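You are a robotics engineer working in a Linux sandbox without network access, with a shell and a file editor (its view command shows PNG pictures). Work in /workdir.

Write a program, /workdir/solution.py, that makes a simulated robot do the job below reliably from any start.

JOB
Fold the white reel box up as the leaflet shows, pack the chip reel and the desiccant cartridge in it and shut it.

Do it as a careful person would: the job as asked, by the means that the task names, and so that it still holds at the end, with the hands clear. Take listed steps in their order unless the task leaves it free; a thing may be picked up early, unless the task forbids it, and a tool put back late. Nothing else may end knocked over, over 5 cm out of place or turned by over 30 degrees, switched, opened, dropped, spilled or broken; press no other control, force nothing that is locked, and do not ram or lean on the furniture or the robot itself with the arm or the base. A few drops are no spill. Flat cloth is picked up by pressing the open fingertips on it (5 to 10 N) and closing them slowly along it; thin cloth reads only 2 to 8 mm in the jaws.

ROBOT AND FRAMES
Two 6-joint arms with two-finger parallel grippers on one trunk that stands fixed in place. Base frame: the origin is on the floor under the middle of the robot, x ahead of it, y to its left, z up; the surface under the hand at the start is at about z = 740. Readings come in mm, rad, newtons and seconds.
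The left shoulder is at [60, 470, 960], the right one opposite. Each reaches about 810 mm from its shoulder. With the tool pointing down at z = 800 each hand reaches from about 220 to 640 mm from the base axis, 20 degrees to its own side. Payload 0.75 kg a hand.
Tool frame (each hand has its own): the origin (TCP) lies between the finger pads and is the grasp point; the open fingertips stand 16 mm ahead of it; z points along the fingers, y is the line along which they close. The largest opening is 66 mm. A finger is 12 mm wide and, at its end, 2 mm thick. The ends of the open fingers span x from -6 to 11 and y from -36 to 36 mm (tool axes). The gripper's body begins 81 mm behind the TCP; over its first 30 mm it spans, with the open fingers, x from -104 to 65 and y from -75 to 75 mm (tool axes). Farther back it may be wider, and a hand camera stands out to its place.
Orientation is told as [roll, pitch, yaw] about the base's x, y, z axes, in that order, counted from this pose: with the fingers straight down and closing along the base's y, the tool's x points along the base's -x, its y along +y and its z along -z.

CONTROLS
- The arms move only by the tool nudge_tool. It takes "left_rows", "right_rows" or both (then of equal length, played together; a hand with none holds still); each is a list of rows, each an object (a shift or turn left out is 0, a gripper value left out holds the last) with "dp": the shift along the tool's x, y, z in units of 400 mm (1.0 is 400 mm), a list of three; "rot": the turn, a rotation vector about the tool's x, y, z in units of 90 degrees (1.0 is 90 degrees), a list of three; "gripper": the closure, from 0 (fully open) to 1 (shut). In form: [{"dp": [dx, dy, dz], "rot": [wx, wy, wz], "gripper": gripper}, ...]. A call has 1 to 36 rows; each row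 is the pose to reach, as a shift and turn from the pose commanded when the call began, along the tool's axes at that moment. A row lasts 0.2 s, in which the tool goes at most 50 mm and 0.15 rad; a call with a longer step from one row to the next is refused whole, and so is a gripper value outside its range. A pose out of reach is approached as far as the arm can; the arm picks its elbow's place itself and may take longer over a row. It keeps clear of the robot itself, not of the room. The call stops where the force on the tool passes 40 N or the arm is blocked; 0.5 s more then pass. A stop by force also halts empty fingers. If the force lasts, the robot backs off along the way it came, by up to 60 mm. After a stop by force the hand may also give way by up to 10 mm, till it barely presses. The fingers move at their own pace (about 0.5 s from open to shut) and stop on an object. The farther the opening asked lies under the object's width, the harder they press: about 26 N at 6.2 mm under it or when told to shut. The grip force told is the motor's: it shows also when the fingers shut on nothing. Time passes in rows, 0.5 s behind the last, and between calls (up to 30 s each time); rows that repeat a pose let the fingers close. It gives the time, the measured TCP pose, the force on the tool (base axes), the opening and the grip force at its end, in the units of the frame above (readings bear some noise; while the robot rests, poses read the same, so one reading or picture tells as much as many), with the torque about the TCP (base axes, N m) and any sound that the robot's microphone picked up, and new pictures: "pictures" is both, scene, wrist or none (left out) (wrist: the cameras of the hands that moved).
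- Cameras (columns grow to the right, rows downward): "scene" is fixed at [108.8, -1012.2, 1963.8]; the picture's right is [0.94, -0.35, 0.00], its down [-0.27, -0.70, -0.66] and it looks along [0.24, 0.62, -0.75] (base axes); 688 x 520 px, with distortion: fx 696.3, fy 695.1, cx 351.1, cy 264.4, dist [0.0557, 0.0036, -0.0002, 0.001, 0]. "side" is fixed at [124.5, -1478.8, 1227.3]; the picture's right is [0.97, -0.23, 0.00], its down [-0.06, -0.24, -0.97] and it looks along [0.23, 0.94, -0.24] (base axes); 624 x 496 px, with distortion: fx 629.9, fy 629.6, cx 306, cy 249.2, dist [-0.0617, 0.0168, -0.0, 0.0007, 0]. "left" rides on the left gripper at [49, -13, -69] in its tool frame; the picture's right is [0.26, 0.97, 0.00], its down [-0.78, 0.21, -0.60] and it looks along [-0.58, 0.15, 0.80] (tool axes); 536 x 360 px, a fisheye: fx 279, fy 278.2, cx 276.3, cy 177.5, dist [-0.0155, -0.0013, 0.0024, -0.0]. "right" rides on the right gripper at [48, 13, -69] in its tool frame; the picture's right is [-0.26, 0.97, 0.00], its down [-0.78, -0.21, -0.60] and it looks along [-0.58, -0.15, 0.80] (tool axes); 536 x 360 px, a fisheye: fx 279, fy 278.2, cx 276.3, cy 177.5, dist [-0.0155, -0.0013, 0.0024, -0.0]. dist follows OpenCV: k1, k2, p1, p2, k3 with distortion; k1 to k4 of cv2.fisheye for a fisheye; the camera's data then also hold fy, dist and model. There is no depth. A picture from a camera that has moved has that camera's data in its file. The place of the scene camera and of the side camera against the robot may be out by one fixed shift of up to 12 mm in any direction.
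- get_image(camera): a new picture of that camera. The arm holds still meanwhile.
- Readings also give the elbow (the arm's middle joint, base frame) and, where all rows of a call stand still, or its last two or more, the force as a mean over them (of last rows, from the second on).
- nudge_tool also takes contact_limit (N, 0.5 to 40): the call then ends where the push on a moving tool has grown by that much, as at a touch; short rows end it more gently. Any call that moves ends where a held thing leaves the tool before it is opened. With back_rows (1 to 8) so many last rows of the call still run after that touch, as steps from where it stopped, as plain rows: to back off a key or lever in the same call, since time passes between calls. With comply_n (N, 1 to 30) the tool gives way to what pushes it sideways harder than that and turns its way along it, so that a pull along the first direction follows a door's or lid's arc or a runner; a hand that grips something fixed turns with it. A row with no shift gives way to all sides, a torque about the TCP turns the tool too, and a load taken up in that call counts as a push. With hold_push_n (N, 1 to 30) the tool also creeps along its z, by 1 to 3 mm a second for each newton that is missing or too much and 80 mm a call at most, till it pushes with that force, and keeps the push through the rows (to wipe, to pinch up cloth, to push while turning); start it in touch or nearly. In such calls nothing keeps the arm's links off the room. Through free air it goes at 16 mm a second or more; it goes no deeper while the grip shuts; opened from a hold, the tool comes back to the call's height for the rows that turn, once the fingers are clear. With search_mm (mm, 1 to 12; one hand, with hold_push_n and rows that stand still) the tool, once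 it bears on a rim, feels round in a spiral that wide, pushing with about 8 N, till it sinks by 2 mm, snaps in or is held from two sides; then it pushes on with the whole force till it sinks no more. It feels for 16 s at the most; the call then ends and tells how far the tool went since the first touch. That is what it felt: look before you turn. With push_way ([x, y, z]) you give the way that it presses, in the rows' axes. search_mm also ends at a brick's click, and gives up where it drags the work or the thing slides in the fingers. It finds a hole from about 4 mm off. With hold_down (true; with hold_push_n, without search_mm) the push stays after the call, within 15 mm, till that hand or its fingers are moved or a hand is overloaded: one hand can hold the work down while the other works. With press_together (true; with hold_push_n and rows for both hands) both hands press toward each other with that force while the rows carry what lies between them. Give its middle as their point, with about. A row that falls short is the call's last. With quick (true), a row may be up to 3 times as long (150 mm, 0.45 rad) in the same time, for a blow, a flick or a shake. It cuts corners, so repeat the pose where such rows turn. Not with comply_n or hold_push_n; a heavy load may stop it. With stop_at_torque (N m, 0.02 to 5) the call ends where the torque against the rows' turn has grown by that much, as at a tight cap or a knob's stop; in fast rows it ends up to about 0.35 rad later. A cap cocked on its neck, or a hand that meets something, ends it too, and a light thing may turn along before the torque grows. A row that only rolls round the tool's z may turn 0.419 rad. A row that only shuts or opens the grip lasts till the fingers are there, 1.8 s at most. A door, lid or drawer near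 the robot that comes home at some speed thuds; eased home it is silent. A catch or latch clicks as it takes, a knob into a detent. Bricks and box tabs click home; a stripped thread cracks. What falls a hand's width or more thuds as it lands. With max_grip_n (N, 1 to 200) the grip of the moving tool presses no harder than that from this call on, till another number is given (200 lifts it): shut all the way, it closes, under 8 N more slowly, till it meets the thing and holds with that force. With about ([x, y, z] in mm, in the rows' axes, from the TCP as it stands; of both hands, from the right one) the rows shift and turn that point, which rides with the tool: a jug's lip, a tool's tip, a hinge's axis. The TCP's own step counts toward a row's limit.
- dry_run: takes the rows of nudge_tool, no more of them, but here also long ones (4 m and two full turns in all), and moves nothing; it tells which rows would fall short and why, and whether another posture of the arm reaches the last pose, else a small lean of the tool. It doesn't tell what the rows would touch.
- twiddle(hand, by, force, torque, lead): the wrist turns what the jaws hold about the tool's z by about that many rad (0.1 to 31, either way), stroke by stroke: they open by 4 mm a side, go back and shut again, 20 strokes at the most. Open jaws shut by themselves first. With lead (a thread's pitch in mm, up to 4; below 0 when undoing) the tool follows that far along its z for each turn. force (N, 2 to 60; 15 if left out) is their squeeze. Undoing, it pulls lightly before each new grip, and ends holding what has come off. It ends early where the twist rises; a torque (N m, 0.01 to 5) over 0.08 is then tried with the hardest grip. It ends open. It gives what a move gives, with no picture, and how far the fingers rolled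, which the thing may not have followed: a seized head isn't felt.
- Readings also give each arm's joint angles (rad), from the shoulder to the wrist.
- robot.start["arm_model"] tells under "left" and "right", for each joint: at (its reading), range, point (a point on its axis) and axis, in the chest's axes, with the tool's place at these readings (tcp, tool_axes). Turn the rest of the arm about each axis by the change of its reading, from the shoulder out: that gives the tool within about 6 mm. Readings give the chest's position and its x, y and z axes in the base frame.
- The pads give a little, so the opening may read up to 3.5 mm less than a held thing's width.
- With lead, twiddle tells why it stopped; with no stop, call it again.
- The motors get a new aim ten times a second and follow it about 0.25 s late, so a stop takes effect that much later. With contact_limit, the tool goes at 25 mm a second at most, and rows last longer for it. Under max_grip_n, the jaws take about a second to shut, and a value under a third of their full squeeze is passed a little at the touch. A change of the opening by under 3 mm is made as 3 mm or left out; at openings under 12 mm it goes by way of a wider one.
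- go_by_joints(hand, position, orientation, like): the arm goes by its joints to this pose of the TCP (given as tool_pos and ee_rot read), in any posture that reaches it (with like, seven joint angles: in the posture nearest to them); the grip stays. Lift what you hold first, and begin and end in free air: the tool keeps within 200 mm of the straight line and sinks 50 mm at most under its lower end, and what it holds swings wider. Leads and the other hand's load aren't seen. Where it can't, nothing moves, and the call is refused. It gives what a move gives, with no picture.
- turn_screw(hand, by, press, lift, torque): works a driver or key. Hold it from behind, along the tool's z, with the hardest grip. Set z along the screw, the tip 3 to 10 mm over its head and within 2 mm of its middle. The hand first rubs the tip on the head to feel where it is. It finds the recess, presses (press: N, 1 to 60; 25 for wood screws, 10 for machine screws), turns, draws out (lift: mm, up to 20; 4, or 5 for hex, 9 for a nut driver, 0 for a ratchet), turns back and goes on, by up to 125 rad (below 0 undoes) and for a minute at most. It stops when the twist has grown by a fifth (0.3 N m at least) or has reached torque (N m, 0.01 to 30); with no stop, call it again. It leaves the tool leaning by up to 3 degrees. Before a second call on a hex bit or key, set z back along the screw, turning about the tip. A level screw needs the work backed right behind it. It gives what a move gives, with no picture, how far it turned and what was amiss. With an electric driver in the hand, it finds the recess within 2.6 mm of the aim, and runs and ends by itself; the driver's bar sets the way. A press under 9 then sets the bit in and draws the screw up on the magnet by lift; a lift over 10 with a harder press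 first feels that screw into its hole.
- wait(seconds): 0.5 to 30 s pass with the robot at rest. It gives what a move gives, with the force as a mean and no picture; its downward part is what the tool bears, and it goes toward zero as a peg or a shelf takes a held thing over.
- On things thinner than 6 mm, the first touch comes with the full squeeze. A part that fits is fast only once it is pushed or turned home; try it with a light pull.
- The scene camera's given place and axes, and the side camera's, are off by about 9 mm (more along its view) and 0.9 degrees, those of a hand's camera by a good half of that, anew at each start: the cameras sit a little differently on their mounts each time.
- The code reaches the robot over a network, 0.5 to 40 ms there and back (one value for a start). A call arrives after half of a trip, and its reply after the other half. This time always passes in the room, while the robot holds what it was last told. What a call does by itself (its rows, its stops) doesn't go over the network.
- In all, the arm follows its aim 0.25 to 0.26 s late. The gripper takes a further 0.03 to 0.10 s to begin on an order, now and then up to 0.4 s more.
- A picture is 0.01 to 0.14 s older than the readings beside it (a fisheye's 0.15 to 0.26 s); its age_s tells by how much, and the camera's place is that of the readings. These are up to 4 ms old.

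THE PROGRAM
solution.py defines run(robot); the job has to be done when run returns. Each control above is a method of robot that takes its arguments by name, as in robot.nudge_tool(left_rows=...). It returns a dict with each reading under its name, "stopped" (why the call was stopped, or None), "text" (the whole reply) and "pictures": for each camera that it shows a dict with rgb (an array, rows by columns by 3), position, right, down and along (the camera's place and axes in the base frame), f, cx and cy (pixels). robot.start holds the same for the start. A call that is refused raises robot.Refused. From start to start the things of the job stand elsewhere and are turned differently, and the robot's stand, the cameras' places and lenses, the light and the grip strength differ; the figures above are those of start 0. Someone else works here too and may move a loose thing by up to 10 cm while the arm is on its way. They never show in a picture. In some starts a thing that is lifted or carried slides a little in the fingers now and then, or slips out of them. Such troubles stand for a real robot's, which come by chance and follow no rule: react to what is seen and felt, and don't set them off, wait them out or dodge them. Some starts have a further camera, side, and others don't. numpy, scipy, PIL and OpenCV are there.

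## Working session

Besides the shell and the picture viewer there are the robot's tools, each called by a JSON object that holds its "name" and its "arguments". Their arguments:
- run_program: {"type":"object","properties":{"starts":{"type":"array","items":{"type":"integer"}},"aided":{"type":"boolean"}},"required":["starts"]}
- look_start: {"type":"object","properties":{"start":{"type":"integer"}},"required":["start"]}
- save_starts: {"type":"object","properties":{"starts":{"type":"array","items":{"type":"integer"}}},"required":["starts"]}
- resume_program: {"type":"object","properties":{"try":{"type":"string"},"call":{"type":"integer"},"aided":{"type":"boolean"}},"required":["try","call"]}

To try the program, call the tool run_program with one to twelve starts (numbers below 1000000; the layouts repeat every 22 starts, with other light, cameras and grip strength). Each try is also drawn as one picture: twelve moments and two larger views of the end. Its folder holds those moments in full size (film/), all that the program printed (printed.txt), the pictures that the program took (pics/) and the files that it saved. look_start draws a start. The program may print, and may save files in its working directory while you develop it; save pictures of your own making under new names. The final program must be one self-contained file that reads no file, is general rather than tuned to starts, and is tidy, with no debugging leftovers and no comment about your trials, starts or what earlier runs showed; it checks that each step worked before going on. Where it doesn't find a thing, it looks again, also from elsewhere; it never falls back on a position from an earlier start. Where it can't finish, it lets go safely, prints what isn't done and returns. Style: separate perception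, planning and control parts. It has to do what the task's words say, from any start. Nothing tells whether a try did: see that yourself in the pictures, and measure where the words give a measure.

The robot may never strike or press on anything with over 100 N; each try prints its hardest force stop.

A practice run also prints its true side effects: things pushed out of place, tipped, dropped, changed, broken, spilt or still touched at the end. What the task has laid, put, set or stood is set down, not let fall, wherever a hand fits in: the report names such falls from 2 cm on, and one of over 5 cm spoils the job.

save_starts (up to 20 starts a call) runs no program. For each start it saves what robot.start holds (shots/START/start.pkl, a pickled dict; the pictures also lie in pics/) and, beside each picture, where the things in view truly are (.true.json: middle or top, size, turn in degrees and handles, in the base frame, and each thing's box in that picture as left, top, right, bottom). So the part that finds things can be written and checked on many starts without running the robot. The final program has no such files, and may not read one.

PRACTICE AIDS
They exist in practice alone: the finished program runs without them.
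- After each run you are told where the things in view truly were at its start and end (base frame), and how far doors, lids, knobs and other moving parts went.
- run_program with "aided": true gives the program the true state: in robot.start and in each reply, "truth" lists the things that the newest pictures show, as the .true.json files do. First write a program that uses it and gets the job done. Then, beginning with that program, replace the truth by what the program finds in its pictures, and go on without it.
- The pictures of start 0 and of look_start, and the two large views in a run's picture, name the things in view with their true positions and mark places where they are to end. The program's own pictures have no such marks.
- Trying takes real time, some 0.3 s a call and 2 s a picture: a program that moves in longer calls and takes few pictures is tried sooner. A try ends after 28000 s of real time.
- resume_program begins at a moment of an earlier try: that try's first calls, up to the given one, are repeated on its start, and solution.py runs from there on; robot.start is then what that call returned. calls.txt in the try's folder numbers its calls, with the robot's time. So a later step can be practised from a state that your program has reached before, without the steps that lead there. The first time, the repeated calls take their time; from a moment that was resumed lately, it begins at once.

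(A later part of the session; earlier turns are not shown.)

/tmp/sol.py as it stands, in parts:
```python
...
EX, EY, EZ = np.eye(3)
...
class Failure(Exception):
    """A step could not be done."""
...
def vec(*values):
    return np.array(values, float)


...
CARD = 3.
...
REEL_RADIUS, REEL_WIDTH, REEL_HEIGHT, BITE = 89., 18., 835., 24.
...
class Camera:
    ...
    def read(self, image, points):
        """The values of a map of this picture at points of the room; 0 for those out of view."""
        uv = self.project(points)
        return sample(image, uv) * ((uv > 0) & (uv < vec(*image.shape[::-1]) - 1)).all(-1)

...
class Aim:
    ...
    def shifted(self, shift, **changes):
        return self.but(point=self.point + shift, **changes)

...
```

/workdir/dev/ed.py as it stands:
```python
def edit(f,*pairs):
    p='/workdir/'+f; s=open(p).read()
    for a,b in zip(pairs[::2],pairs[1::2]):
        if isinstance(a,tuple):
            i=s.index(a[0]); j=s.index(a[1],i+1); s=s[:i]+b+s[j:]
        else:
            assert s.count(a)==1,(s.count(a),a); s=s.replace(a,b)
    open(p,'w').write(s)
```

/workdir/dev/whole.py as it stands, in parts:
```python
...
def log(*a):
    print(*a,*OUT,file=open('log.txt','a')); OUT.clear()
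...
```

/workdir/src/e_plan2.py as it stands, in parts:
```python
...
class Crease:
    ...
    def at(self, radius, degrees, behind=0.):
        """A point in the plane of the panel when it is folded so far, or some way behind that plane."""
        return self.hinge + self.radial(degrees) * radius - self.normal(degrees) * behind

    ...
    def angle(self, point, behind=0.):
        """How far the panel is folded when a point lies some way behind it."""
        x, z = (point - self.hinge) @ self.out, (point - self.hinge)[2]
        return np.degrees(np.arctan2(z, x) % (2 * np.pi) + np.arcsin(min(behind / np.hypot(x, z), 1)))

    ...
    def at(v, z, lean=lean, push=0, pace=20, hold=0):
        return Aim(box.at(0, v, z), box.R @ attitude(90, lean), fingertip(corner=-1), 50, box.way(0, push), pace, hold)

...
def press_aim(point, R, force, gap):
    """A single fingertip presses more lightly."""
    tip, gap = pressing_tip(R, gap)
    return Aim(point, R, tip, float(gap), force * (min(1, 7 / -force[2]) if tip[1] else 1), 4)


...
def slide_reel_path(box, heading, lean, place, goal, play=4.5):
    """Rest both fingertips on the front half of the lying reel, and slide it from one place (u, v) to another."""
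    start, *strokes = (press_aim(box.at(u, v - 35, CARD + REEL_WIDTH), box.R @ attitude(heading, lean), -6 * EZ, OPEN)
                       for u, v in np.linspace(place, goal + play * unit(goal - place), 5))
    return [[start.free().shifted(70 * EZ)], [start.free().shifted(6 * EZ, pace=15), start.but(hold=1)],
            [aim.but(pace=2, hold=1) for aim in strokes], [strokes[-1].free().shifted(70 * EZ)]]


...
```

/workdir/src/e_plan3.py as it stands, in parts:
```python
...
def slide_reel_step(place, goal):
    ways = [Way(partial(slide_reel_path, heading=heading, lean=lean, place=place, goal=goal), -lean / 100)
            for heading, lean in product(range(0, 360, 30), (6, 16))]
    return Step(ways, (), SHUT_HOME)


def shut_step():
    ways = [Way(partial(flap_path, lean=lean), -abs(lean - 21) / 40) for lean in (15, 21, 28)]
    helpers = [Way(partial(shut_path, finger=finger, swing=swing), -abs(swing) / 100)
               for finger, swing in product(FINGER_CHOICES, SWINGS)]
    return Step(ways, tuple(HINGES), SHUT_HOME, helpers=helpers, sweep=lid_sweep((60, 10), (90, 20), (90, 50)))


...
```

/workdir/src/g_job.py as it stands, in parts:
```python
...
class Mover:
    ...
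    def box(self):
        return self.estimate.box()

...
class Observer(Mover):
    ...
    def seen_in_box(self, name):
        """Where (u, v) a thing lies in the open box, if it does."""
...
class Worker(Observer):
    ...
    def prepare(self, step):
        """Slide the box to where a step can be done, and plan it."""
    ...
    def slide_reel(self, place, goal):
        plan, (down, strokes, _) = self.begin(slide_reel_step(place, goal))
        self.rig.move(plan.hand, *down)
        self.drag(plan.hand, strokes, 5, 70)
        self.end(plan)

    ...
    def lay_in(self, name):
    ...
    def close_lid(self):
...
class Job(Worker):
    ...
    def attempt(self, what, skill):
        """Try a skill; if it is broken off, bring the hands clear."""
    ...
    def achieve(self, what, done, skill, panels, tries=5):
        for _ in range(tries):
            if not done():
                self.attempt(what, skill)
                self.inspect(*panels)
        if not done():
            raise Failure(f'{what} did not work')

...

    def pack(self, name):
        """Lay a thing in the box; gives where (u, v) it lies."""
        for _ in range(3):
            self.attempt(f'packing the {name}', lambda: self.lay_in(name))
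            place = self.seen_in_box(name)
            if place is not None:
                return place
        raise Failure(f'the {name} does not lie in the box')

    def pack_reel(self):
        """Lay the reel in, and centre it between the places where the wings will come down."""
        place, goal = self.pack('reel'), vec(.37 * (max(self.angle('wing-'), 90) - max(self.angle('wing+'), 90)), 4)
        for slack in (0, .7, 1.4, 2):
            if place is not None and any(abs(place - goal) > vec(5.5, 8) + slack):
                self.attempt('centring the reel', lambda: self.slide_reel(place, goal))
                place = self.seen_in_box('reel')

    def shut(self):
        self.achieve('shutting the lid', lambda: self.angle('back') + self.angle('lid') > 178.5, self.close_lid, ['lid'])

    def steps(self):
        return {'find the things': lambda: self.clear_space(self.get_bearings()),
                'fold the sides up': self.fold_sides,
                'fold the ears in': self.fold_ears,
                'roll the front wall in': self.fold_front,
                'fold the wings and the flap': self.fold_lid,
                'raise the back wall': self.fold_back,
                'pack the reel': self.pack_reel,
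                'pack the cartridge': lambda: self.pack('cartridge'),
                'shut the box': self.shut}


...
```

```bash
cd /workdir && cat > dev/reelpos.py <<'EOF'
import pickle,glob,re,numpy as np,sys
for d in sorted(sum((glob.glob('/workdir/runs/'+a) for a in sys.argv[1:]),[])):
    try: shots,L=pickle.load(open(d+'/rec.pkl','rb')); log=open(d+'/log.txt').read()
    except Exception: continue
    ev=[(int(x[1])+.5,x[2][:5]) for x in re.finditer(r'^#(\d+) t\d+ (carry|slide_reel|nudge_reel|transfer|close_lid)',log,re.M)]
    last=None; out=[]
    for s in shots:
        if s['true'] and 'chip reel' in s['new'] and '' in s['new'] and s['T']['chip reel']['centre'][2]<760:
            o,y,_=s['true']; c=np.array(s['T']['chip reel']['centre'][:2])-o[:2]; uv=np.array([c@[np.cos(y),np.sin(y)],c@[-np.sin(y),np.cos(y)]])
            if last is None or abs(uv-last).max()>2: out.append((s['n'],'(%.0f,%.0f)'%tuple(uv))); last=uv
    if out: print(d.split('/')[-1],*[t for n,t in sorted(out+[e for e in ev if e[0]>out[0][0]])])
EOF
python3 dev/reelpos.py '122*' '12[6-9]*' '131*' '144*'; grep -n "def flap_path" -B36 -A26 src/e_plan2.py
```

```text
122_start26 (-1,2) trans close close (-3,1) close close (-5,0) close
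122_start28 (-8,9) nudge (-2,3) carry trans close
122_start30 (-10,13) nudge (-3,6) carry trans close
122_start31 (2,2) carry trans close
122_start32 (-1,4) carry trans close (-1,1)
122_start33 (4,-4) nudge (-5,4) carry trans (2,2) close
122_start36 (7,1) carry (8,16) trans close
122_start37 (-5,12) nudge (1,6) carry (2,16) trans (10,14) close
122_start39 (-12,8) nudge (-7,3) carry (-7,15) trans close (-5,15)
122_start42 (3,2) carry (4,15) trans close
126_start38 (5,0) nudge (-0,4) carry trans close
127_start48 (1,2) trans close
128_start40 (2,1) carry trans close
128_start48 (-1,7) trans close
128_start58 (-4,6) carry trans trans trans
128_start60 (1,2) carry (3,14) trans close
128_start64 (3,1) carry (4,-2) trans close
129_start34 (3,2) trans close
129_start35 (-11,10) nudge (-5,2) nudge (-1,7) trans close
129_start44 (-15,7) nudge (-6,-1) nudge (3,7) carry trans close
129_start45 (3,-2) nudge (-4,5) carry (-7,16) trans close
129_start46 (2,-1) nudge (10,6) carry nudge (2,-2) nudge (10,6) nudge (2,-3) trans close
129_start47 (2,1) carry trans close
129_start49 (3,1) carry trans close (1,3)
129_start51 (4,2) carry trans (5,-1) close
129_start58 (-5,8) nudge (-1,4) carry trans close
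129_start63 (1,1) carry trans (6,0) close
131_start76 (2,0) carry (3,17) trans close
131_start84 (-2,2) carry (-2,-1) trans close
144_start101 (7,2) slide (-1,6) trans close
144_start102 (9,-3) slide (2,4) carry trans (8,2) close (10,2)
144_start107 (2,-3) carry (2,-13) trans close close close close close
144_start93 (-4,-2) carry (-5,18) trans close
227-    arc = [lifted(*step) for step in ((8, 1), (16, 3), (30, 6), (48, 9), (68, 11), (88, 13), (90, 24))]
228-    down = [lifted(*step, 0, 20) for step in ((80, 16), (55, 10), (28, 6))]
229-    by_flap = [[astride.shifted(-45 * astride.R[:, 2])],
230-               [astride, held(0, 0, 0, 3), held(8), held(22), held(35), held(48, hold=10)],
231-               [held(35), held(22), held(8, 0, 0), let_go, let_go.shifted(-45 * let_go.R[:, 2])]]
232-    from_below = [[under.shifted(box.way(0, 60, 50), pace=20)], [under.shifted(box.way(0, 35, 3), pace=20), under, *arc],
233-                  [*down, down[-1].shifted(box.way(0, 70, 45), pace=25)]]
234-    return by_flap + from_below if flat else from_below
235-
236-
237-def shut_path(box, finger, swing):
238-    """Push the lid over close to its hinge, till it is ajar and the other finger stands behind the back wall;
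239-    then bear down on it. A lid that has been over before gives way too easily for that, so the other finger
240-    first stands the back wall up."""
241-    def hand(degrees):
242-        closing = box.way(0, *polar(1, np.interp(degrees, (50, 110, 120, 164), (105, 116, 124, 156))))
243-        return turn(closing, swing) @ hand_axes(np.cross(box.way(1, 0), closing), finger * closing)
244-
245-    def pushed(back, lid, radius, force):
246-        shape = box.folded({'back': back, 'lid': lid})
247-        return Aim(shape.at(0, LID_V + radius, -1, 'lid'), hand(back + lid),
248-                   fingertip(finger), force=force * shape.frames['lid'][0][:, 2], pace=9)
249-
250-    def propped(back, force):
251-        return Aim(crease.at(41, back, 2), hand(back + lid - 15),
252-                   fingertip(-finger), force=force * crease.normal(back), pace=6)
253-
254-    back, lid, crease = box.angles['back'], box.angles['lid'], Crease.of(box, 'back', 0)
255-    pushes = (back, lid, 165, 0), (65, lid + 2, 130, 1), (88, lid + 6, 80, 2), (90, 34, 56, 2.5), (90, 48, 56, 2.5)
256-    up = [propped(back, 0), propped((back + 90) / 2, 2), propped(90, 4)] if lid > 35 else [pushed(*push) for push in pushes]
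257-    ajar = pushed(90, 74, 61, 2)
258-    down = [ajar.shifted(box.way(0, -2, -13), force=box.way(0, -1, -force), pace=2) for force in (3, 6, 9, 9)]
259-    return [[up[0].shifted(box.way(0, 70, 20), pace=25)], [*up, pushed(90, max(lid, 60), 57, 2.5)], [ajar], down,
260-            [ajar.free().shifted(box.way(0, 15, 50))]]
261-
262-
263:def flap_path(box, lean):
264-    """Keep the box from sliding while the lid comes over. Sweep the flap's edge in over the front wall with
265-    the sides of the fingers, and rub along it, which lets it slip down behind that wall. Press the lid home."""
266-    def at(v, z, lean=lean, push=0, pace=20, hold=0):
267-        return Aim(box.at(0, v, z), box.R @ attitude(90, lean), fingertip(corner=-1), 50, box.way(0, push), pace, hold)
268-
269-    sweep = [at(v, WALL + 10, push=push, pace=5) for v, push in ((-130, 0), (-118, 3), (-108, 4.5), (-98, 5))]
270-    home = at(-75, WALL + 2).but(tip=fingertip(corner=1), force=-6 * EZ, pace=5, hold=2)
271-    return [[at(-140, 60, 42)], [at(-123, 36, 42), at(-WALL_V - 3, 36, 42, pace=4, hold=1)],
272-            [at(-155, 38, 42), at(-165, 95).but(gap=OPEN, hold=2)],
273-            [at(-150, WALL + 10, pace=15), *sweep],
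274-            [sweep[-1].shifted(box.way(u, 0, 2), pace=5) for u in (-18, 18, -12, 0)],
275-            [at(-106, WALL + 10, push=2, pace=2), at(-125, 66, pace=8), at(-165, 95).but(gap=OPEN, hold=2)],
276-            [at(-150, 125), home.free().shifted(65 * EZ), home.shifted(35 * EZ, force=-2 * EZ, pace=15), home],
277-            [home.free().shifted(50 * EZ, pace=10)]]
278-
279-
280-def carry_path(box, name, along, finger, swing, site):
281-    """Take an upright wall and slide the box to another site."""
282-    grips = [wall_grip(box.placed(*between), name, along, finger, swing) for between in np.linspace(box.site, site, 7)]
283-    return [[grips[0].shifted(50 * EZ, gap=OPEN)], [grips[0], grips[0].but(gap=0, hold=3)],
284-            [*(grip.shifted(2 * EZ, gap=0, pace=16) for grip in grips), grips[-1].but(gap=0, hold=1)],
285-            [grips[-1].but(hold=2), grips[-1].shifted(50 * EZ, gap=OPEN)]]
286-
287-
288-def pinch_path(box, name, along, finger, swing):
289-    """Pinch a wall that leans, which sets it upright."""
```

```bash
cd /workdir && cat > /tmp/e1.py <<'EOF'
exec(open('/workdir/dev/ed.py').read())
edit('src/e_plan2.py',
'grip.shifted(2 * EZ, gap=0, pace=16) for grip in grips','grip.shifted(2 * EZ, gap=0, pace=7) for grip in grips',
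'press_aim(box.at(u, v - 35, CARD + REEL_WIDTH)','press_aim(box.at(u, v / 2 - 52, CARD + REEL_WIDTH)',
'Rest both fingertips on the front half of the lying reel, and slide it from one place (u, v) to another.',
'Rest both fingertips on the lying reel in front of the cartridge, and slide it from one place (u, v) to another.')
edit('src/e_plan3.py',
'for heading, lean in product(range(0, 360, 30), (6, 16))]','for heading, lean in product((90, 270, 75, 105, 255, 285), (6, 16))]')
edit('src/g_job.py',
('    def pack(self, name):','    def steps(self):'),
'''    def pack(self, name):
        for _ in range(3):
            self.attempt(f'packing the {name}', lambda: self.lay_in(name))
            if self.seen_in_box(name) is not None:
                return
        raise Failure(f'the {name} does not lie in the box')

    def centre_reel(self):
        """Slide the reel clear of the places where the wings and the flap will come down."""
        goal = vec(.37 * (max(self.angle('wing-'), 90) - max(self.angle('wing+'), 90)), 4)
        for slack in (0, .7, 1.4, 2):
            place = self.seen_in_box('reel')
            if place is None or all(abs(place - goal) < vec(5.5, 8) + slack):
                break
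            self.attempt('centring the reel', lambda: self.slide_reel(place, goal))

    def shut(self):
        def skill():
            if self.angle('back') + self.angle('lid') < 105:
                self.prepare(shut_step())
                self.centre_reel()
            self.close_lid()

        self.achieve('shutting the lid', lambda: self.angle('back') + self.angle('lid') > 178.5, skill, ['lid'])

''',
"'pack the reel': self.pack_reel,","'pack the reel': lambda: self.pack('reel'),")
EOF
python3 /tmp/e1.py; python3 dev/wrapl.py; dev/mk "free whole" 144_start107 681
```

```text
call 681
```

{"name": "resume_program", "arguments": {"try": "144_start107", "call": 681, "aided": true}}

```text
start 107: the program ran to its end; ended at 1924 s after 69 calls; force stops 0; side effects: none; picture: runs/145_start107/film.png
truly, at the start (base frame, mm): white reel box middle [406.0, -68.0, 741.0], turned 6.0 degrees; chip reel middle [649.0, -297.0, 835.0], turned -12.0 degrees; white reel box inside top [406.0, -67.0, 743.0], turned 6.0 degrees; desiccant cartridge middle [415.0, 452.0, 748.0], turned -67.0 degrees; white reel box left lid wing middle [255.0, 190.0, 741.0], turned to 0.0 degrees (shut 90.0, open 0.0); white reel box left back ear middle [260.0, 54.0, 741.0], turned to 0.0 degrees (shut 90.0, open 0.0); white reel box lid middle [377.0, 199.0, 741.0], turned to 0.0 degrees (shut 90.0, open 0.0); white reel box back wall middle [392.0, 68.0, 741.0], turned to -0.0 degrees (shut 90.0, open 0.0); white reel box left side middle [275.0, -82.0, 741.0], turned to 0.0 degrees (shut 90.0, open 0.0); white reel box lid flap middle [364.0, 326.0, 741.0], turned to 0.0 degrees (shut 90.0, open 0.0); white reel box right lid wing middle [499.0,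 216.0, 741.0], turned to 0.0 degrees (shut 90.0, open 0.0); white reel box right back ear middle [523.0, 82.0, 741.0], turned to 0.0 degrees (shut 90.0, open 0.0)
truly, at the end (base frame, mm): white reel box middle [416.0, -12.0, 741.0], turned 0.0 degrees; chip reel middle [418.0, -15.0, 752.0], turned -28.0 degrees; white reel box inside top [416.0, -10.0, 743.0], turned 0.0 degrees; desiccant cartridge middle [414.0, -6.0, 770.0], turned -90.0 degrees; white reel box wall top middle [417.0, -121.0, 793.0], turned to 86.6 degrees (shut 90.0, open 0.0); white reel box front wall middle [417.0, -124.0, 767.0], turned to 89.5 degrees (shut 90.0, open 0.0); white reel box inner wall middle [417.0, -117.0, 768.0], turned to 92.6 degrees (shut 90.0, open 0.0); white reel box left front ear middle [340.0, -121.0, 767.0], turned to 89.6 degrees (shut 90.0, open 0.0); white reel box lid flap middle [417.0, -112.0, 765.0], turned to 85.7 degrees (shut 90.0, open 0.0); white reel box right front ear middle [493.0, -120.0, 766.0], turned to 89.6 degrees (shut 90.0, open 0.0); white reel box back wall middle [415.0, 101.0, 767.0], turned to 87.7 degrees (shut 90.0, open 0.0); white reel box left back ear middle [337.0, 96.0, 767.0], turned to 89.5 degrees (shut 90.0, open 0.0); reel holder middle [648.0, -297.0, 761.0], turned -102.0 degrees; white reel box right back ear middle [492.0, 97.0, 766.0], turned to 89.5 degrees (shut 90.0, open 0.0)
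truly, parts that move: white reel box left lid wing turns from 90 (shut) to 0 (open) degrees: 0 at the start, 0 to 155.5 on the way, 92.5 at the end; white reel box left back ear turns from 90 (shut) to 0 (open) degrees: 0 at the start, -60.8 to 148.7 on the way, 89.5 at the end; white reel box lid turns from 90 (shut) to 0 (open) degrees: 0 at the start, -6.1 to 94.1 on the way, 94.1 at the end; white reel box back wall turns from 90 (shut) to 0 (open) degrees: -0 at the start, -3.6 to 90.5 on the way, 87.7 at the end; white reel box left side turns from 90 (shut) to 0 (open) degrees: 0 at the start, 0 to 155.3 on the way, 90.4 at the end; white reel box lid flap turns from 90 (shut) to 0 (open) degrees: 0 at the start, 0 to 124.3 on the way, 85.7 at the end; white reel box right lid wing turns from 90 (shut) to 0 (open) degrees: 0 at the start, 0 to 160.2 on the way, 95.4 at the end; white reel box right back ear turns from 90 (shut) to 0 (open) degrees: 0 at the start, -73.5 to 146.8 on the way, 89.5 at the end
step 8
```

```bash
cd /workdir && python3 dev/lg.py '145*' | cut -c1-220; python3 dev/reelpos.py '145*'; python3 dev/lg.py '144_start101' 440 570 | cut -c1-200
```

```text
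===== 145_start107
#681 carry to 400 -10 -0
#692 transfer cartridge fit(-2,-1,-1 q0.73)
#681 lay_in cartridge => => in box [-0 1] [-1. 3. 30.] fit(4,-4,1 q-0.03) fit(-1,2,45 q0.72) fit(-1,2,0 q0.72) fit(-1,2,-45 q0.72) => => in box [ 4. -8] [ 2. -6. 12.] fit(4,-8,-0 q0.39)
#709 slide_reel {1.00 r h270l6} => => in box [ 3 -4] [ 2. -2. 12.] fit(3,-4,-0 q0.39)
#725 close_lid {0.71 r l21} => 93/94? E(-4,0,-0)
END #750 cpu12 si
145_start107 (2,-3) (2,-6) trans slide (2,-2) close
===== 144_start101
#452 carry to 370 138 172 => {1.00 l a0f1s0}
#463 carry to 333 161 170 => {1.00 l a0f1s0}
#474 carry to 316 173 185 => {1.00 l a0f1s0}
#485 carry to 356 185 199
#452 tilt front {0.43 r a60f-1s-30} <STOP r11 force> !!40N => 8/3 -3/1 -2/0 OFF front 8/3 => {1.00 l a0f1s0}
#516 carry to 342 195 181 => {1.00 l a0f1s0}
#527 carry to 374 160 178
#516 curl {0.47 l f1s0} => 46/47 29/28 2/1
#568 tuck {0.52 l f-1s0} <c> <c> => 89/89 85/82 94/97
END #899 cpu124 s
```

```bash
cd /workdir && cat > dev/stops.py <<'EOF'
import re,sys,glob
for f in sorted(glob.glob('/workdir/runs/%s/texts.txt'%sys.argv[1])):
    B=open(f).read().split('\n#')
    for i,b in enumerate(B):
        if re.search('passed its limit|was blocked|out of reach',b):
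            print('==',f.split('/')[3])
            for c in B[i-int(sys.argv[2]) if len(sys.argv)>2 else i-2:i+1]:
                print(' ',c.split('\n')[0][:60],*re.findall(r'(?:left|right)_(?:tool_pos|ft_force|gripper_width): (.*)',c),*re.findall(r'stopped in row.{60}|.{30}out of reach.{40}',c))
            print('   ',re.findall(r'(?:left|right)_(?:ee_rot|joint angles): (.*)',b))
EOF
python3 dev/stops.py '144*' 3; sed -n 207,227p src/e_plan2.py
```

```text
== 144_start101
  503 wait {'seconds': 0.5} [312.7, 332.5, 759.1] [-1.8, 0.8, 19.0] 20.4 [264.6, 87.9, 818.8] [-5.1, -11.5, 2.9] 65.8
  504 get_image {'camera': 'right'}
  505 nudge_tool {'right_rows': 7} [312.7, 332.4, 759.2] [-1.9, 0.0, 17.8] 20.4 [266.0, 89.6, 768.1] [-3.2, -4.1, 2.7] 1.9
  506 nudge_tool {'right_rows': 12} [312.4, 334.0, 759.7] [-2.1, 2.1, 1.7] 20.2 [262.2, 113.4, 827.4] [5.5, 11.1, -0.2] 1.9 stopped in row 11 (right hand): the force on the tool passed its limit at 
    ['[0.053, -0.094, 0.744]', '[0.567, 0.328, 0.0, 2.335, -0.213, 0.513, 1.499]', '[-0.015, 0.38, -1.159]', '[1.145, 0.939, 0.0, 0.89, 0.33, 1.087, 2.18]']
== 144_start101
  777 nudge_tool {'right_rows': 32} [410.5, 170.1, 756.7] [0.2, -0.6, 17.2] 66.0 [362.7, -154.8, 976.2] [-7.4, -7.0, -8.4] 1.9
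  778 nudge_tool {'right_rows': 18} [410.8, 170.0, 756.6] [0.7, 0.3, 16.5] 66.0 [332.0, -275.1, 846.3] [5.1, 2.5, -4.2] 34.1
  779 nudge_tool {'right_rows': 4} [410.8, 170.0, 756.6] [-0.7, -0.2, 16.1] 66.0 [327.0, -293.0, 803.6] [1.9, 0.0, 2.7] 0.0
  780 nudge_tool {'right_rows': 36} [410.6, 169.8, 756.7] [-1.0, 0.4, 1.6] 65.8 [338.0, -261.3, 757.9] [1.0, 0.3, 2.7] 0.0 stopped in row 8 (right hand): the force on the tool passed its limit at 5
    ['[0.028, 0.25, 1.955]', '[0.642, 0.607, 0.0, 1.799, 0.291, 0.555, 2.358]', '[0.88, -0.03, -0.094]', '[0.211, 0.569, 0.0, 2.393, 1.747, 0.834, -1.379]']
== 144_start93
  276 nudge_tool {'left_rows': 23} [544.5, 97.8, 805.2] [-6.9, 14.9, 12.7] 10.8 [411.5, -38.5, 755.8] [-0.4, -0.9, 15.0] 66.0
  277 nudge_tool {'left_rows': 14} [545.2, 63.1, 790.7] [-8.4, 15.2, 4.9] 10.2 [411.4, -38.6, 755.8] [-0.3, -1.5, 14.6] 66.0
  278 wait {'seconds': 8} [529.5, 43.8, 789.2] [-0.3, 2.4, 2.8] 9.9 [413.8, -41.1, 755.8] [1.2, -0.6, 15.2] 65.7
  279 nudge_tool {'left_rows': 17} [522.4, 55.1, 792.1] [-7.8, 6.5, -1.4] 13.6 [409.3, -36.2, 756.7] [-2.0, -1.2, 0.6] 66.0 stopped in row 8 (left hand): the arm was blocked; the commanded pose is n
    ['[-0.36, -0.047, 0.529]', '[0.707, 0.922, 0.0, 1.044, 0.101, 0.824, 1.171]', '[0.024, 0.25, -1.333]', '[0.824, 0.874, 0.0, 1.246, 0.255, 0.878, 2.009]']
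def raise_path(box, along, finger, swing, flat):
    """Lift a flat lid by its flap, which leaves a gap under it;
    from there push it up with shut jaws till the back wall stands."""
    def hand(lean):
        closing = box.way(0, *polar(1, -lean))
        return turn(closing, swing) @ hand_axes(np.cross(closing, box.way(1, 0)), finger * closing)

    def held(back, gap=0, pull=2, hold=0):
        flap = box.angles['flap'] - back / 3
        shape = box.folded({'back': back, 'lid': back / 12, 'flap': flap})
        return Aim(shape.at(along, FLAP_V + 30, CARD / 2, 'flap'), hand(90 - flap - back), vec(TIP_X, 0, 2), gap,
                   pull * shape.frames['back'][0][:, 1], 20, hold)

    def lifted(back, lid, force=1., pace=14):
        shape, lean = box.folded({'back': back, 'lid': lid}), np.interp(back + lid, (5, 20, 124), (48, 60, 62))
        point = shape.at(along, FLAP_V, 0, 'lid') - box.way(0, *polar(28, max(back + lid, 111 - lean)))
        point[2] = max(point[2], TABLE + 3)
        return Aim(point, hand(lean), gap=0, force=force * shape.frames['lid'][0][:, 2], pace=pace)

    astride, let_go, under = held(0, 30, 0), held(8, 34, 0, 2), lifted(4, 0, 0, 8)
    arc = [lifted(*step) for step in ((8, 1), (16, 3), (30, 6), (48, 9), (68, 11), (88, 13), (90, 24))]
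```

```bash
cd /workdir && cat src/[a-y]_*.py > solution.py && python3 -c "import ast;ast.parse(open('solution.py').read())" && wc solution.py && python3 dev/wrapl.py; grep -n "truth\|DEBUG\|debug" solution.py; grep -n "TABLE + 3" solution.py; ls src
```

```text
  2857  16871 141272 solution.py
1369:        point[2] = max(point[2], TABLE + 3)
a_geom.py
b_vision.py
c_find.py
e_plan.py
e_plan2.py
e_plan3.py
f_control.py
g_job.py
```

```bash
cd /workdir && cat src/g_job.py
```

```text
# ======================================================================================================
# Control: getting about, and looking
# ======================================================================================================

class Mover:
    """Both hands, and moves that keep clear of all that is known to be on the table."""

    def __init__(self, robot):
        self.estimate = Estimate()
        self.rig, self.planner = Rig(robot, self.estimate), Planner(self.estimate)

    @property
    def box(self):
        return self.estimate.box()

    @property
    def things(self):
        return self.planner.things

    def angle(self, name):
        return self.box.angles[name]

    def room(self, hand, load=None):
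        return self.planner.room(hand, self.box).beside(self.rig.balls(other(hand)), load)

    def go(self, hand, aim, load=None):
        """Take a clear way through the air."""
        room = self.room(hand, load)
        goal, margin = room.kinematics.joints(aim.tcp, aim.R)
        if margin < -.03:
            raise Unreachable(f'the {hand} hand cannot reach')
        self.rig.travel(hand, room.way(self.rig.arms[hand].q, goal, max(aim.gap, self.rig.aim(hand).gap)), aim)

    def withdraw(self, *hands):
        for hand in hands or HANDS:
            if np.linalg.norm(self.rig.aim(hand).tcp - rest_aim(hand).tcp) > 5:
                self.go(hand, rest_aim(hand))

    def lift_off(self, *hands, height=35.):
        for hand in hands:
            self.rig.let_up(hand)
        self.rig.move_both({hand: [self.rig.aim(hand).free().shifted(height * EZ)] for hand in hands})

    def let_go(self):
        """Bring the hands clear from wherever a step was broken off."""
        low = {hand: self.rig.actual(hand).free().but(gap=min(self.rig.width(hand) + 25, OPEN), hold=2)
               for hand in HANDS if self.rig.actual(hand).point[2] < TABLE + 220}
        while low:
            ways = [(hand, [aim.shifted(length * unit(EZ - back * aim.R[:, 2]), pace=10) for length in (25, 60)])
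                    for hand, aim in low.items() for back in (1, 0, 9)]
            hand, way = max(ways, key=lambda way: self.room(way[0]).ease(way[1]))
            self.rig.let_up(hand)
            with suppress(Failure):
                self.rig.move(hand, low.pop(hand), *way)
        for hand in 2 * HANDS:
            with suppress(Failure):
                self.withdraw(hand)


class Observer(Mover):
    """Keeps the estimate of the box and the sites of the things up to date."""

    def views(self, shots):
        return [(self.estimate.camera(shot)[0], shot.tones) for shot in shots]

    def shot_from(self, hand, aim):
        self.go(hand, aim)
        return self.rig.shot(hand)

    def survey(self, shift=0.):
        """Pictures of the whole table."""
        shots = []
        for hand in HANDS:
            shots += [self.shot_from(hand, aim.shifted(shift * EX)) for aim in survey_aims(hand)]
            self.withdraw(hand)
        return shots + [self.rig.shot('scene')]

    def find_box(self, nearby):
        """Look for the box, first near its last place if it has one; gives the pictures."""
        for shift in (0, 50, -40):
            shots = self.survey(shift)
            if locate_box(self.estimate, shots, self.views(shots), nearby and shift >= 0):
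                return shots
        raise Failure('the box was not found')

    def find_things(self, names, shots):
        for name in names:
            for shift in (50, -40, None):
                site, shown = find_thing(self.views(shots), name, self.planner.blocks(PARTS[name]) + panel_blocks(self.box))
                if shown.sum() > .6:
                    self.things[name] = site
                    break
                if shift is None:
                    raise Failure(f'the {name} was not found')
                shots = shots + self.survey(shift)

    def get_bearings(self):
        """Find everything, and learn the arms' errors from close looks at the blank."""
        for hand in HANDS:
            self.rig.synchronise(hand, 20)
            self.rig.shot(hand)
        self.withdraw()
        shots = self.find_box(nearby=False)
        self.find_things(('leaflet', 'reel'), shots)
        for hand in HANDS:
            for aim in self.planner.close_looks(self.box, hand):
                self.estimate.update(self.shot_from(hand, aim))
            self.withdraw(hand)
        self.find_things(('leaflet', 'reel', 'cartridge'), shots)
        self.planner.edge = find_table_edge(self.views(shots))
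        return self.views(shots)

    def glance(self, hand):
        """Update the estimate from where a hand is; tells whether the box was seen."""
        return self.estimate.update(self.rig.shot(hand)) is not None

    def look_at(self, *names):
        """Measure the place of the box and the angles of some panels near what is expected; gives the pictures."""
        shots, seen = [], False
        for hand, aim in self.planner.viewpoints(self.estimate.shapes(self.box)[0], ('base', *names)[-1]):
            with suppress(Unreachable):
                shots.append(self.shot_from(hand, aim))
                seen = self.estimate.update(shots[-1], .6, 50) or seen
            self.withdraw(hand)
            if seen and all(self.estimate.angle_spread(name) < 2.5 for name in names):
                break
        return shots if seen else self.find_box(nearby=True)

    def inspect(self, *names):
        """Measure the box after it has been handled. A panel that is not where it was expected is sought at all angles."""
        self.estimate.loosen_place(3, .02)
        for name, angle in self.box.angles.items():
            self.estimate.loosen_angle(name, 1.5 if abs(angle) > 4 else .5)
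        shots = self.look_at(*names)
        for name in names:
            for guess in (45, 100, 0, None):
                if not self.estimate.in_doubt(name):
                    break
                if guess is None:
                    raise Failure(f'{name} cannot be seen')
                self.estimate.expect_angle(name, guess, 30)
                shots = self.look_at(name)
        return shots

    def seen_in_box(self, name):
        """Where (u, v) a thing lies in the open box, if it does."""
        for _ in range(2):
            site = find_packed(self.views(self.inspect()), name, self.box)
            if site is not None:
                return self.box.local(vec(*site[:2], TABLE))[:2]
        return None


# ======================================================================================================
# Control: skills
# ======================================================================================================

def front_shapes(*shapes):
    return [{'front': (front, 3), 'top': (top, 3), 'inner': (inner, 3)} for front, top, inner in shapes]


def lid_shapes(*shapes):
    return [{'back': (back, 3), 'lid': (lid, 3)} for back, lid in shapes]


# What to expect of the hinges after some skills: angle and spread.
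CURLED = front_shapes((9, 0, 0), (15, 5, 2), (25, 8, 2), (36, 12, 2), (47, 29, 2), (49, 42, 2))
BENT_OVER = front_shapes((49, 42, 2), (50, 50, 25), (51, 53, 62), (42, 55, 50), (52, 42, 76))
TUCKED = {'front': (89.5, 1), 'top': (85, 1.5), 'inner': (94, 1.5), 'front ear+': (89.6, .5),
          'front ear-': (89.6, .5), 'side+': (89.7, 1), 'side-': (89.7, 1)}
RAISED = lid_shapes((35, 9), (26, 6), (44, 12), (35, 20), (35, 30), (18, 30), (1, 28), (2, 0))
AJAR = {'back': (90.3, .7), 'lid': (75, 3), 'back ear+': (90, .5), 'back ear-': (90, .5)}
SHUT = {'back': (87.7, 1), 'lid': (94, 1.5), 'flap': (86, 1)}
SPRUNG = [shape | {'flap': (60, 10)}
          for shape in lid_shapes((50, 50), (42, 44), (38, 30), (38, 18), (35, 9), (60, 53), (72, 56), (84, 66), (86, 77))]


class Worker(Observer):
    """Each skill brings the box to where it can be done, does it, and tells the estimate what to expect."""

    def prepare(self, step):
        """Slide the box to where a step can be done, and plan it."""
        plan = self.planner.plan(self.box, step)
        for tried in range(5):
            route = self.planner.route_for(self.box, step) if plan.ease < Planner.FAIR - .07 * tried else []
            if not route:
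                break
            self.slide_box(route[0])
            plan = self.planner.plan(self.box, step)
        return plan

    def approach(self, starts):
        """Bring the hands to their starts; tells whether the box is still where it was when they were planned."""
        def unmoved(planned=self.box.site):
            return np.linalg.norm((self.box.site - planned) * vec(1, 1, 200)) < 8

        for inspected in (False, True):
            for hand, aim in starts.items():
                self.go(hand, aim)
            if (self.glance(hand) or inspected) and unmoved():
                return True
            self.withdraw(*reversed(starts))
            self.inspect()
            if not unmoved():
                break
        return False

    def begin(self, step, here=False):
        """Bring both hands to their starts and pin the box; gives the plan and the rest of the working hand's path."""
        for _ in range(4):
            plan = self.planner.plan(self.box, step) if here else self.prepare(step)
            if plan.ease < Planner.LEAST:
                raise Unreachable('the hands cannot reach the box')
            helper = other(plan.hand)
            starts = {helper: plan.helper(self.box)[0][0]} if plan.helper else {}
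            if self.approach(starts | {plan.hand: plan.way.path(self.box)[0][0].but(gap=OPEN)}):
                break
        else:
            raise Failure('the box does not keep still')
        if plan.way.pins:
            _, touch, (press,) = plan.helper(self.box)
            self.rig.move(helper, *touch)
            self.rig.push(helper, press.force, -EZ)
            self.estimate.loosen_place(2, .012)
            self.glance(plan.hand)
        (start,), *stages = plan.way.path(self.box)
        if start.gap < OPEN:
            self.rig.move(plan.hand, start.but(hold=1))
        return plan, stages

    def end(self, plan):
        if plan.way.pins:
            self.lift_off(other(plan.hand))
        self.withdraw(plan.hand, other(plan.hand))

    def follow(self, hand, stages):
        for stage in stages:
            self.rig.move(hand, *stage)

    def check_grip(self, hand):
        if self.rig.width(hand) < 1:
            raise Failure('the wall is not between the fingers')

    def slide_box(self, site):
        """Move the box toward a site: by an upright wall as far as one hold allows, or else by shoves."""
        walls = tuple(name for name in WALLS if self.angle(name) > 72)
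        for share in (1, .7, .45, .25):
            goal = self.box.site + share * (site - self.box.site)
            if walls and self.planner.plan(self.box, carry_step(walls, goal)).ease > .1:
                return self.carry(walls, goal)
        for plan, goal in islice(iter(lambda: self.planner.shove(self.box, site), None), 6):
            self.shove(plan, goal)

    def carry(self, walls, site):
        plan, (grip, *stages) = self.begin(carry_step(walls, site), here=True)
        self.rig.move(plan.hand, *grip)
        self.check_grip(plan.hand)
        self.estimate.expect_place(*site, 5, .04)
        self.estimate.loosen_angle(plan.way['name'], 2.5)
        self.follow(plan.hand, stages)
        self.end(plan)
        self.inspect()

    def drag(self, hand, strokes, push, rise):
        """Friction holds pressing fingertips back, so each stroke is aimed further by what the last one lagged."""
        lead = np.zeros(3)
        with suppress(Stopped):
            for aim in strokes + strokes[-1:]:
                self.rig.move(hand, aim.shifted(lead), hold_push_n=push)
                lead += .7 * np.clip(aim.point - self.rig.actual(hand).point, -20, 20) * vec(1, 1, 0)
        self.rig.move(hand, self.rig.actual(hand).free().shifted(rise * EZ, pace=12))

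    def shove(self, plan, site):
        (above,), down, strokes = plan.way.path(self.box)
        if self.approach({plan.hand: above}):
            self.rig.move(plan.hand, *down)
            self.estimate.expect_place(*site, 10, .05)
            self.drag(plan.hand, strokes, 3, 35)
            self.withdraw()
            self.inspect()

    def meet_edge(self, hand, edge):
        """Slide a fingertip along the table until it bears on an edge; gives how far that is from the plan."""
        way, table = unit(edge.force), self.rig.actual(hand).point[2]
        last, extra = self.rig.actual(hand).point, 0.
        for _ in range(6):
            self.rig.push(hand, edge.force + extra * way - (3 - extra / 2) * EZ, way)
            point = self.rig.actual(hand).point
            beyond, moved, last = (point - edge.point) @ way, (point - last) @ way, point
            if beyond > 6 or point[2] > table + 2.2:
                raise Failure('the fingertip went over the edge')
            if beyond > 2.8 or moved < .8 and (beyond > -2 or extra > 3):
                break
            extra += 2 * (moved < .8)
        return way * beyond + EZ * (point - edge.point)[2]

    def roll(self, name):
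        plan, (approach, (edge,), *strokes) = self.begin(roll_step(name))
        self.rig.move(plan.hand, *approach)
        shift = self.meet_edge(plan.hand, edge)
        self.estimate.expect_angle(name, 8, 5)
        self.follow(plan.hand, ([aim.shifted(shift) for aim in stroke] for stroke in strokes))
        self.end(plan)

    def tilt(self, name):
        plan, (grip, up, down) = self.begin(tilt_step(name))
        self.estimate.loosen_angle(plan.way['name'], 3.5)
        self.estimate.expect_angle(name, 9, 5)
        for stage in (grip, up):
            self.rig.move(plan.hand, *stage)
            self.check_grip(plan.hand)
        self.rig.move(plan.hand, *down)
        self.end(plan)

    def fold(self, name, final, dwell=0):
        plan, (approach, *strokes, leave) = self.begin(fold_step(name, final))
        hand, crease = plan.hand, Crease.of(self.box, name, plan.way['along'])
        self.estimate.expect_angle(name, max(final - 58, self.angle(name)), 10)
        for ear in (ear for ear in HINGES if PANELS[ear][0] == name and final > 110):
            self.estimate.expect_angle(ear, self.angle(ear) - 15, 10)
        self.rig.move(hand, *approach, *strokes[0])
        with suppress(Stopped):
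            for stroke in strokes[1:] + 3 * (final > 110) * [[strokes[-1][-1].but(hold=1)]]:
                if crease.angle(self.rig.actual(hand).point, 2) < final - 2:
                    self.rig.insist(hand, .75)
                    self.rig.move(hand, *stroke)
            if dwell:
                self.rig.wait(dwell)
        self.rig.let_up(hand)
        self.rig.move(hand, *leave)
        self.end(plan)

    def turn_ear(self, name, final):
        plan, (*strokes, leave) = self.begin(ear_step(name, final))
        self.estimate.expect_angle(name, 84, 10)
        self.estimate.loosen_angle(PANELS[name][0], 3)
        self.follow(plan.hand, strokes)
        self.rig.wait(8)
        self.rig.move(plan.hand, *leave)
        self.end(plan)

    def straighten(self, name):
        plan, (grip, leave) = self.begin(wall_step((name,), pinch_path))
        self.estimate.loosen_place(4, .03)
        self.rig.move(plan.hand, *grip)
        self.check_grip(plan.hand)
        self.estimate.expect_angle(name, 89.8, 1)
        self.rig.move(plan.hand, *leave)
        self.end(plan)

    def curl(self):
        plan, stages = self.begin(front_step(curl_path, -2))
        self.estimate.outcomes = CURLED
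        self.follow(plan.hand, stages)
        self.end(plan)

    def tuck(self):
        again = self.angle('inner') > 35
        plan, (over, down, press, regrip, leave) = self.begin(front_step(partial(tuck_path, again=again), 3))
        self.estimate.outcomes = BENT_OVER[2:] if again else CURLED[-2:]
        self.rig.move(plan.hand, *over)
        self.estimate.outcomes = TUCKED, *BENT_OVER
        self.rig.move(plan.hand, *down)
        self.estimate.loosen_place(5, .05)
        for stage in (press, regrip + press, regrip + press):
            if self.rig.clicks < 2:
                self.rig.move(plan.hand, *stage)
                self.rig.relax(plan.hand)
        self.rig.move(plan.hand, *leave)
        self.end(plan)

    def seat_tabs(self):
        plan, stages = self.begin(seat_step())
        self.estimate.outcomes = TUCKED, *BENT_OVER[2:]
        self.follow(plan.hand, stages)
        self.end(plan)

    def raise_lid(self):
        plan, (*stages, leave) = self.begin(raise_step(flat=self.angle('back') + self.angle('lid') < 8))
        self.estimate.loosen_angle('flap', 5)
        self.estimate.outcomes = RAISED
        self.follow(plan.hand, stages)
        self.rig.wait(10)
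        self.rig.move(plan.hand, *leave)
        self.end(plan)

    def slide_reel(self, place, goal):
        plan, (down, strokes, _) = self.begin(slide_reel_step(place, goal))
        self.rig.move(plan.hand, *down)
        self.drag(plan.hand, strokes, 5, 70)
        self.end(plan)

    def holds(self, hand, name):
        return abs(self.rig.width(hand) - {'reel': REEL_WIDTH, 'cartridge': 2 * CARTRIDGE[1]}[name]) < 6

    def take(self, name):
        """Pick a thing up from the table; gives the hand that holds it, and the path that would put it back."""
        for tried in range(6):
            if name not in self.things:
                self.find_things([name], self.survey())
            plan = self.planner.take(self.box, name)
            if plan.ease < Planner.LEAST:
                raise Unreachable(f'the {name} is out of reach')
            views = self.views([self.shot_from(plan.hand, plan.way.path(self.things[name])[0][0])])
            site, shown = fit_site(views, SHAPES[name], self.things[name], vec(6, 6, .1))
            if shown[0] > {'reel': .28, 'cartridge': .6}[name] * (1 - tried / 12):
                (above,), grip, lift = plan.way.path(site)
                self.follow(plan.hand, (grip, lift))
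                if self.holds(plan.hand, name):
                    del self.things[name]
                    self.things.update({'holder': site} if name == 'reel' else {})
                    return plan.hand, [[*lift[::-1], grip[1]], [grip[0].but(hold=3), above]]
            self.let_go()
            del self.things[name]
        raise Failure(f'the {name} could not be picked up')

    def transfer(self, name, path_for):
        """Take a thing and lay it down along the path for the hand that has it."""
        hand, back = self.take(name)
        try:
            (above,), *stages = path_for(hand)
            self.go(hand, above, name)
        except Unreachable:
            self.follow(hand, back)
            raise
        if not self.holds(hand, name):
            raise Failure(f'the {name} slipped out of the fingers')
        self.follow(hand, stages)
        self.withdraw()

    def lay_in(self, name):
        def path_for(hand):
            plan = self.planner.plan(self.box, lay_step(name, hand))
            if plan.ease < Planner.LEAST:
                raise Unreachable(f'the {hand} hand cannot reach into the box')
            return plan.way.path(self.box)

        if name not in self.things:
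            self.find_things([name], self.survey())
        self.prepare(lay_step(name, self.planner.take(self.box, name).hand))
        self.transfer(name, path_for)

    def check_lid(self, hand, most):
        if -self.rig.lag(hand)[2] > most:
            raise Failure('the lid does not go down')

    def tuck_flap(self, plan, downs):
        """With the lid held ajar, get the flap behind the front wall, so that the lid sinks under the hand on it."""
        front, rear = plan.hand, other(plan.hand)
        self.estimate.loosen_place(2, .015)
        self.estimate.outcomes = AJAR,
        self.glance(front)
        self.estimate.outcomes = SHUT, *SPRUNG
        *_, sweep, rub, release, _, _ = plan.way.path(self.box)
        self.rig.move(front, *sweep)
        for down in downs:
            self.rig.move_both({front: rub, rear: [down]})
            if self.rig.lag(rear)[2] > -5.5:
                break
        self.rig.move(front, *release)
        self.check_lid(rear, 6.5)

    def close_lid(self):
        plan, (block, clear, *_) = self.begin(shut_step())
        front, rear = plan.hand, other(plan.hand)
        behind, *over, downs, off = plan.helper(self.box)
        self.rig.move(front, *block)
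        self.estimate.outcomes = SPRUNG
        try:
            for stage in over:
                self.rig.move(rear, *stage)
                self.check_lid(rear, 8)
            self.rig.move(front, *clear)
            self.tuck_flap(plan, downs)
        except Failure:
            self.rig.move(rear, self.rig.actual(rear).free(), over[0][-2].free(), *behind)
            raise
        *_, press, leave = plan.way.path(self.box)
        self.rig.move(front, *press)
        self.rig.move(rear, *off)
        self.rig.wait(15)
        self.rig.move(front, *leave)
        self.estimate.outcomes = SHUT, SPRUNG[-2]
        self.end(plan)
        self.estimate.outcomes = SHUT, *SPRUNG


# ======================================================================================================
# The job
# ======================================================================================================

class Job(Worker):
    """The steps in the leaflet's order; each is measured, and repeated if it has not worked."""

    def attempt(self, what, skill):
        """Try a skill; if it is broken off, bring the hands clear."""
        try:
            skill()
            self.planner.setbacks = 0
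        except Failure as trouble:
            print(f'{what}: {trouble}')
            self.planner.setbacks += 1
            self.let_go()
            self.estimate.loosen_place(8, .05)

    def achieve(self, what, done, skill, panels, tries=5):
        for _ in range(tries):
            if not done():
                self.attempt(what, skill)
                self.inspect(*panels)
        if not done():
            raise Failure(f'{what} did not work')

    def stand_up(self, name, least, final, dwell):
        """Bend a panel a little so that a fingertip fits under it, then fold it over so far that it springs back upright."""
        finals = [final]

        def skill():
            if self.angle(name) < 5:
                return self.tilt(name) if max(map(self.angle, WALLS)) > 72 else self.roll(name)
            if self.angle(name) > least - 25:
                finals.append(min(finals[-1] + max(least - self.angle(name), 1), 165))
            self.fold(name, finals[-1], dwell)

        self.achieve(f'folding {name}', lambda: self.angle(name) >= least, skill, [name], 10)

    def clear_space(self, views):
        """Put the cartridge aside if it lies where the blank needs to turn."""
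        site = self.planner.parking(self.box, lambda points: bare_mat(views, points))
        if site is not None:
            self.attempt('putting the cartridge aside',
                         lambda: self.transfer('cartridge', partial(self.planner.set_down, self.box, site)))
            self.find_things(['cartridge'], self.survey())

    def fold_sides(self):
        for name in self.planner.order_of_sides(self.box):
            self.stand_up(name, 88, 151, 18)

    def fold_ears(self, names=EARS, least=83.5):
        for name in names:
            finals = iter((147, 151, 153, 155, 155))
            self.achieve(f'folding {name}', lambda: self.angle(name) >= least,
                         lambda: self.turn_ear(name, next(finals)), [name])

    def fold_front(self):
        """Roll the front in over the ears, and press it till both tabs have clicked into their slots."""
        panels = ['front', 'top', 'inner']

        def stands():
            return self.angle('front') > 84 and self.angle('top') + self.angle('inner') > 165

        def skill():
            if self.angle('front') < 5:
                return self.tilt('front')
            if self.angle('front') < 35:
                return self.curl()
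            if not stands():
                self.rig.clicks = 0
                for side in WALLS[:2]:
                    self.straighten(side)
            self.attempt('tucking the inner wall in', self.tuck)
            self.inspect(*panels)
            if stands():
                self.seat_tabs()

        self.achieve('rolling the front wall in', lambda: stands() and self.rig.clicks >= 2, skill, panels, 8)

    def fold_lid(self):
        for name, least, final, dwell in (('wing+', 90, 152, 12), ('wing-', 90, 152, 12), ('flap', 52, 124, 0)):
            self.stand_up(name, least, final, dwell)

    def fold_back(self):
        """An ear that has sprung out would keep the back wall down."""
        def skill():
            for ear in EARS[:2]:
                self.estimate.loosen_angle(ear, 7)
                self.inspect(ear)
            self.fold_ears(EARS[:2], 82.5)
            self.raise_lid()

        self.achieve('raising the back wall', lambda: self.angle('back') > 20, skill, ['back', 'lid'], 4)

    def pack(self, name):
        for _ in range(3):
            self.attempt(f'packing the {name}', lambda: self.lay_in(name))
            if self.seen_in_box(name) is not None:
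                return
        raise Failure(f'the {name} does not lie in the box')

    def centre_reel(self):
        """Slide the reel clear of the places where the wings and the flap will come down."""
        goal = vec(.37 * (max(self.angle('wing-'), 90) - max(self.angle('wing+'), 90)), 4)
        for slack in (0, .7, 1.4, 2):
            place = self.seen_in_box('reel')
            if place is None or all(abs(place - goal) < vec(5.5, 8) + slack):
                break
            self.attempt('centring the reel', lambda: self.slide_reel(place, goal))

    def shut(self):
        def skill():
            if self.angle('back') + self.angle('lid') < 105:
                self.prepare(shut_step())
                self.centre_reel()
            self.close_lid()

        self.achieve('shutting the lid', lambda: self.angle('back') + self.angle('lid') > 178.5, skill, ['lid'])

    def steps(self):
        return {'find the things': lambda: self.clear_space(self.get_bearings()),
                'fold the sides up': self.fold_sides,
                'fold the ears in': self.fold_ears,
                'roll the front wall in': self.fold_front,
                'fold the wings and the flap': self.fold_lid,
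                'raise the back wall': self.fold_back,
                'pack the reel': lambda: self.pack('reel'),
                'pack the cartridge': lambda: self.pack('cartridge'),
                'shut the box': self.shut}


def run(robot):
    job = Job(robot)
    for done, step in enumerate(job.steps().values()):
        try:
            step()
        except (Failure, robot.Refused) as trouble:
            print(f'Stopped, since {trouble}. Not done: {", ".join(list(job.steps())[done:])}.')
            with suppress(Failure, robot.Refused):
                job.let_go()
            return
    print('The box is folded, packed and shut.')
```

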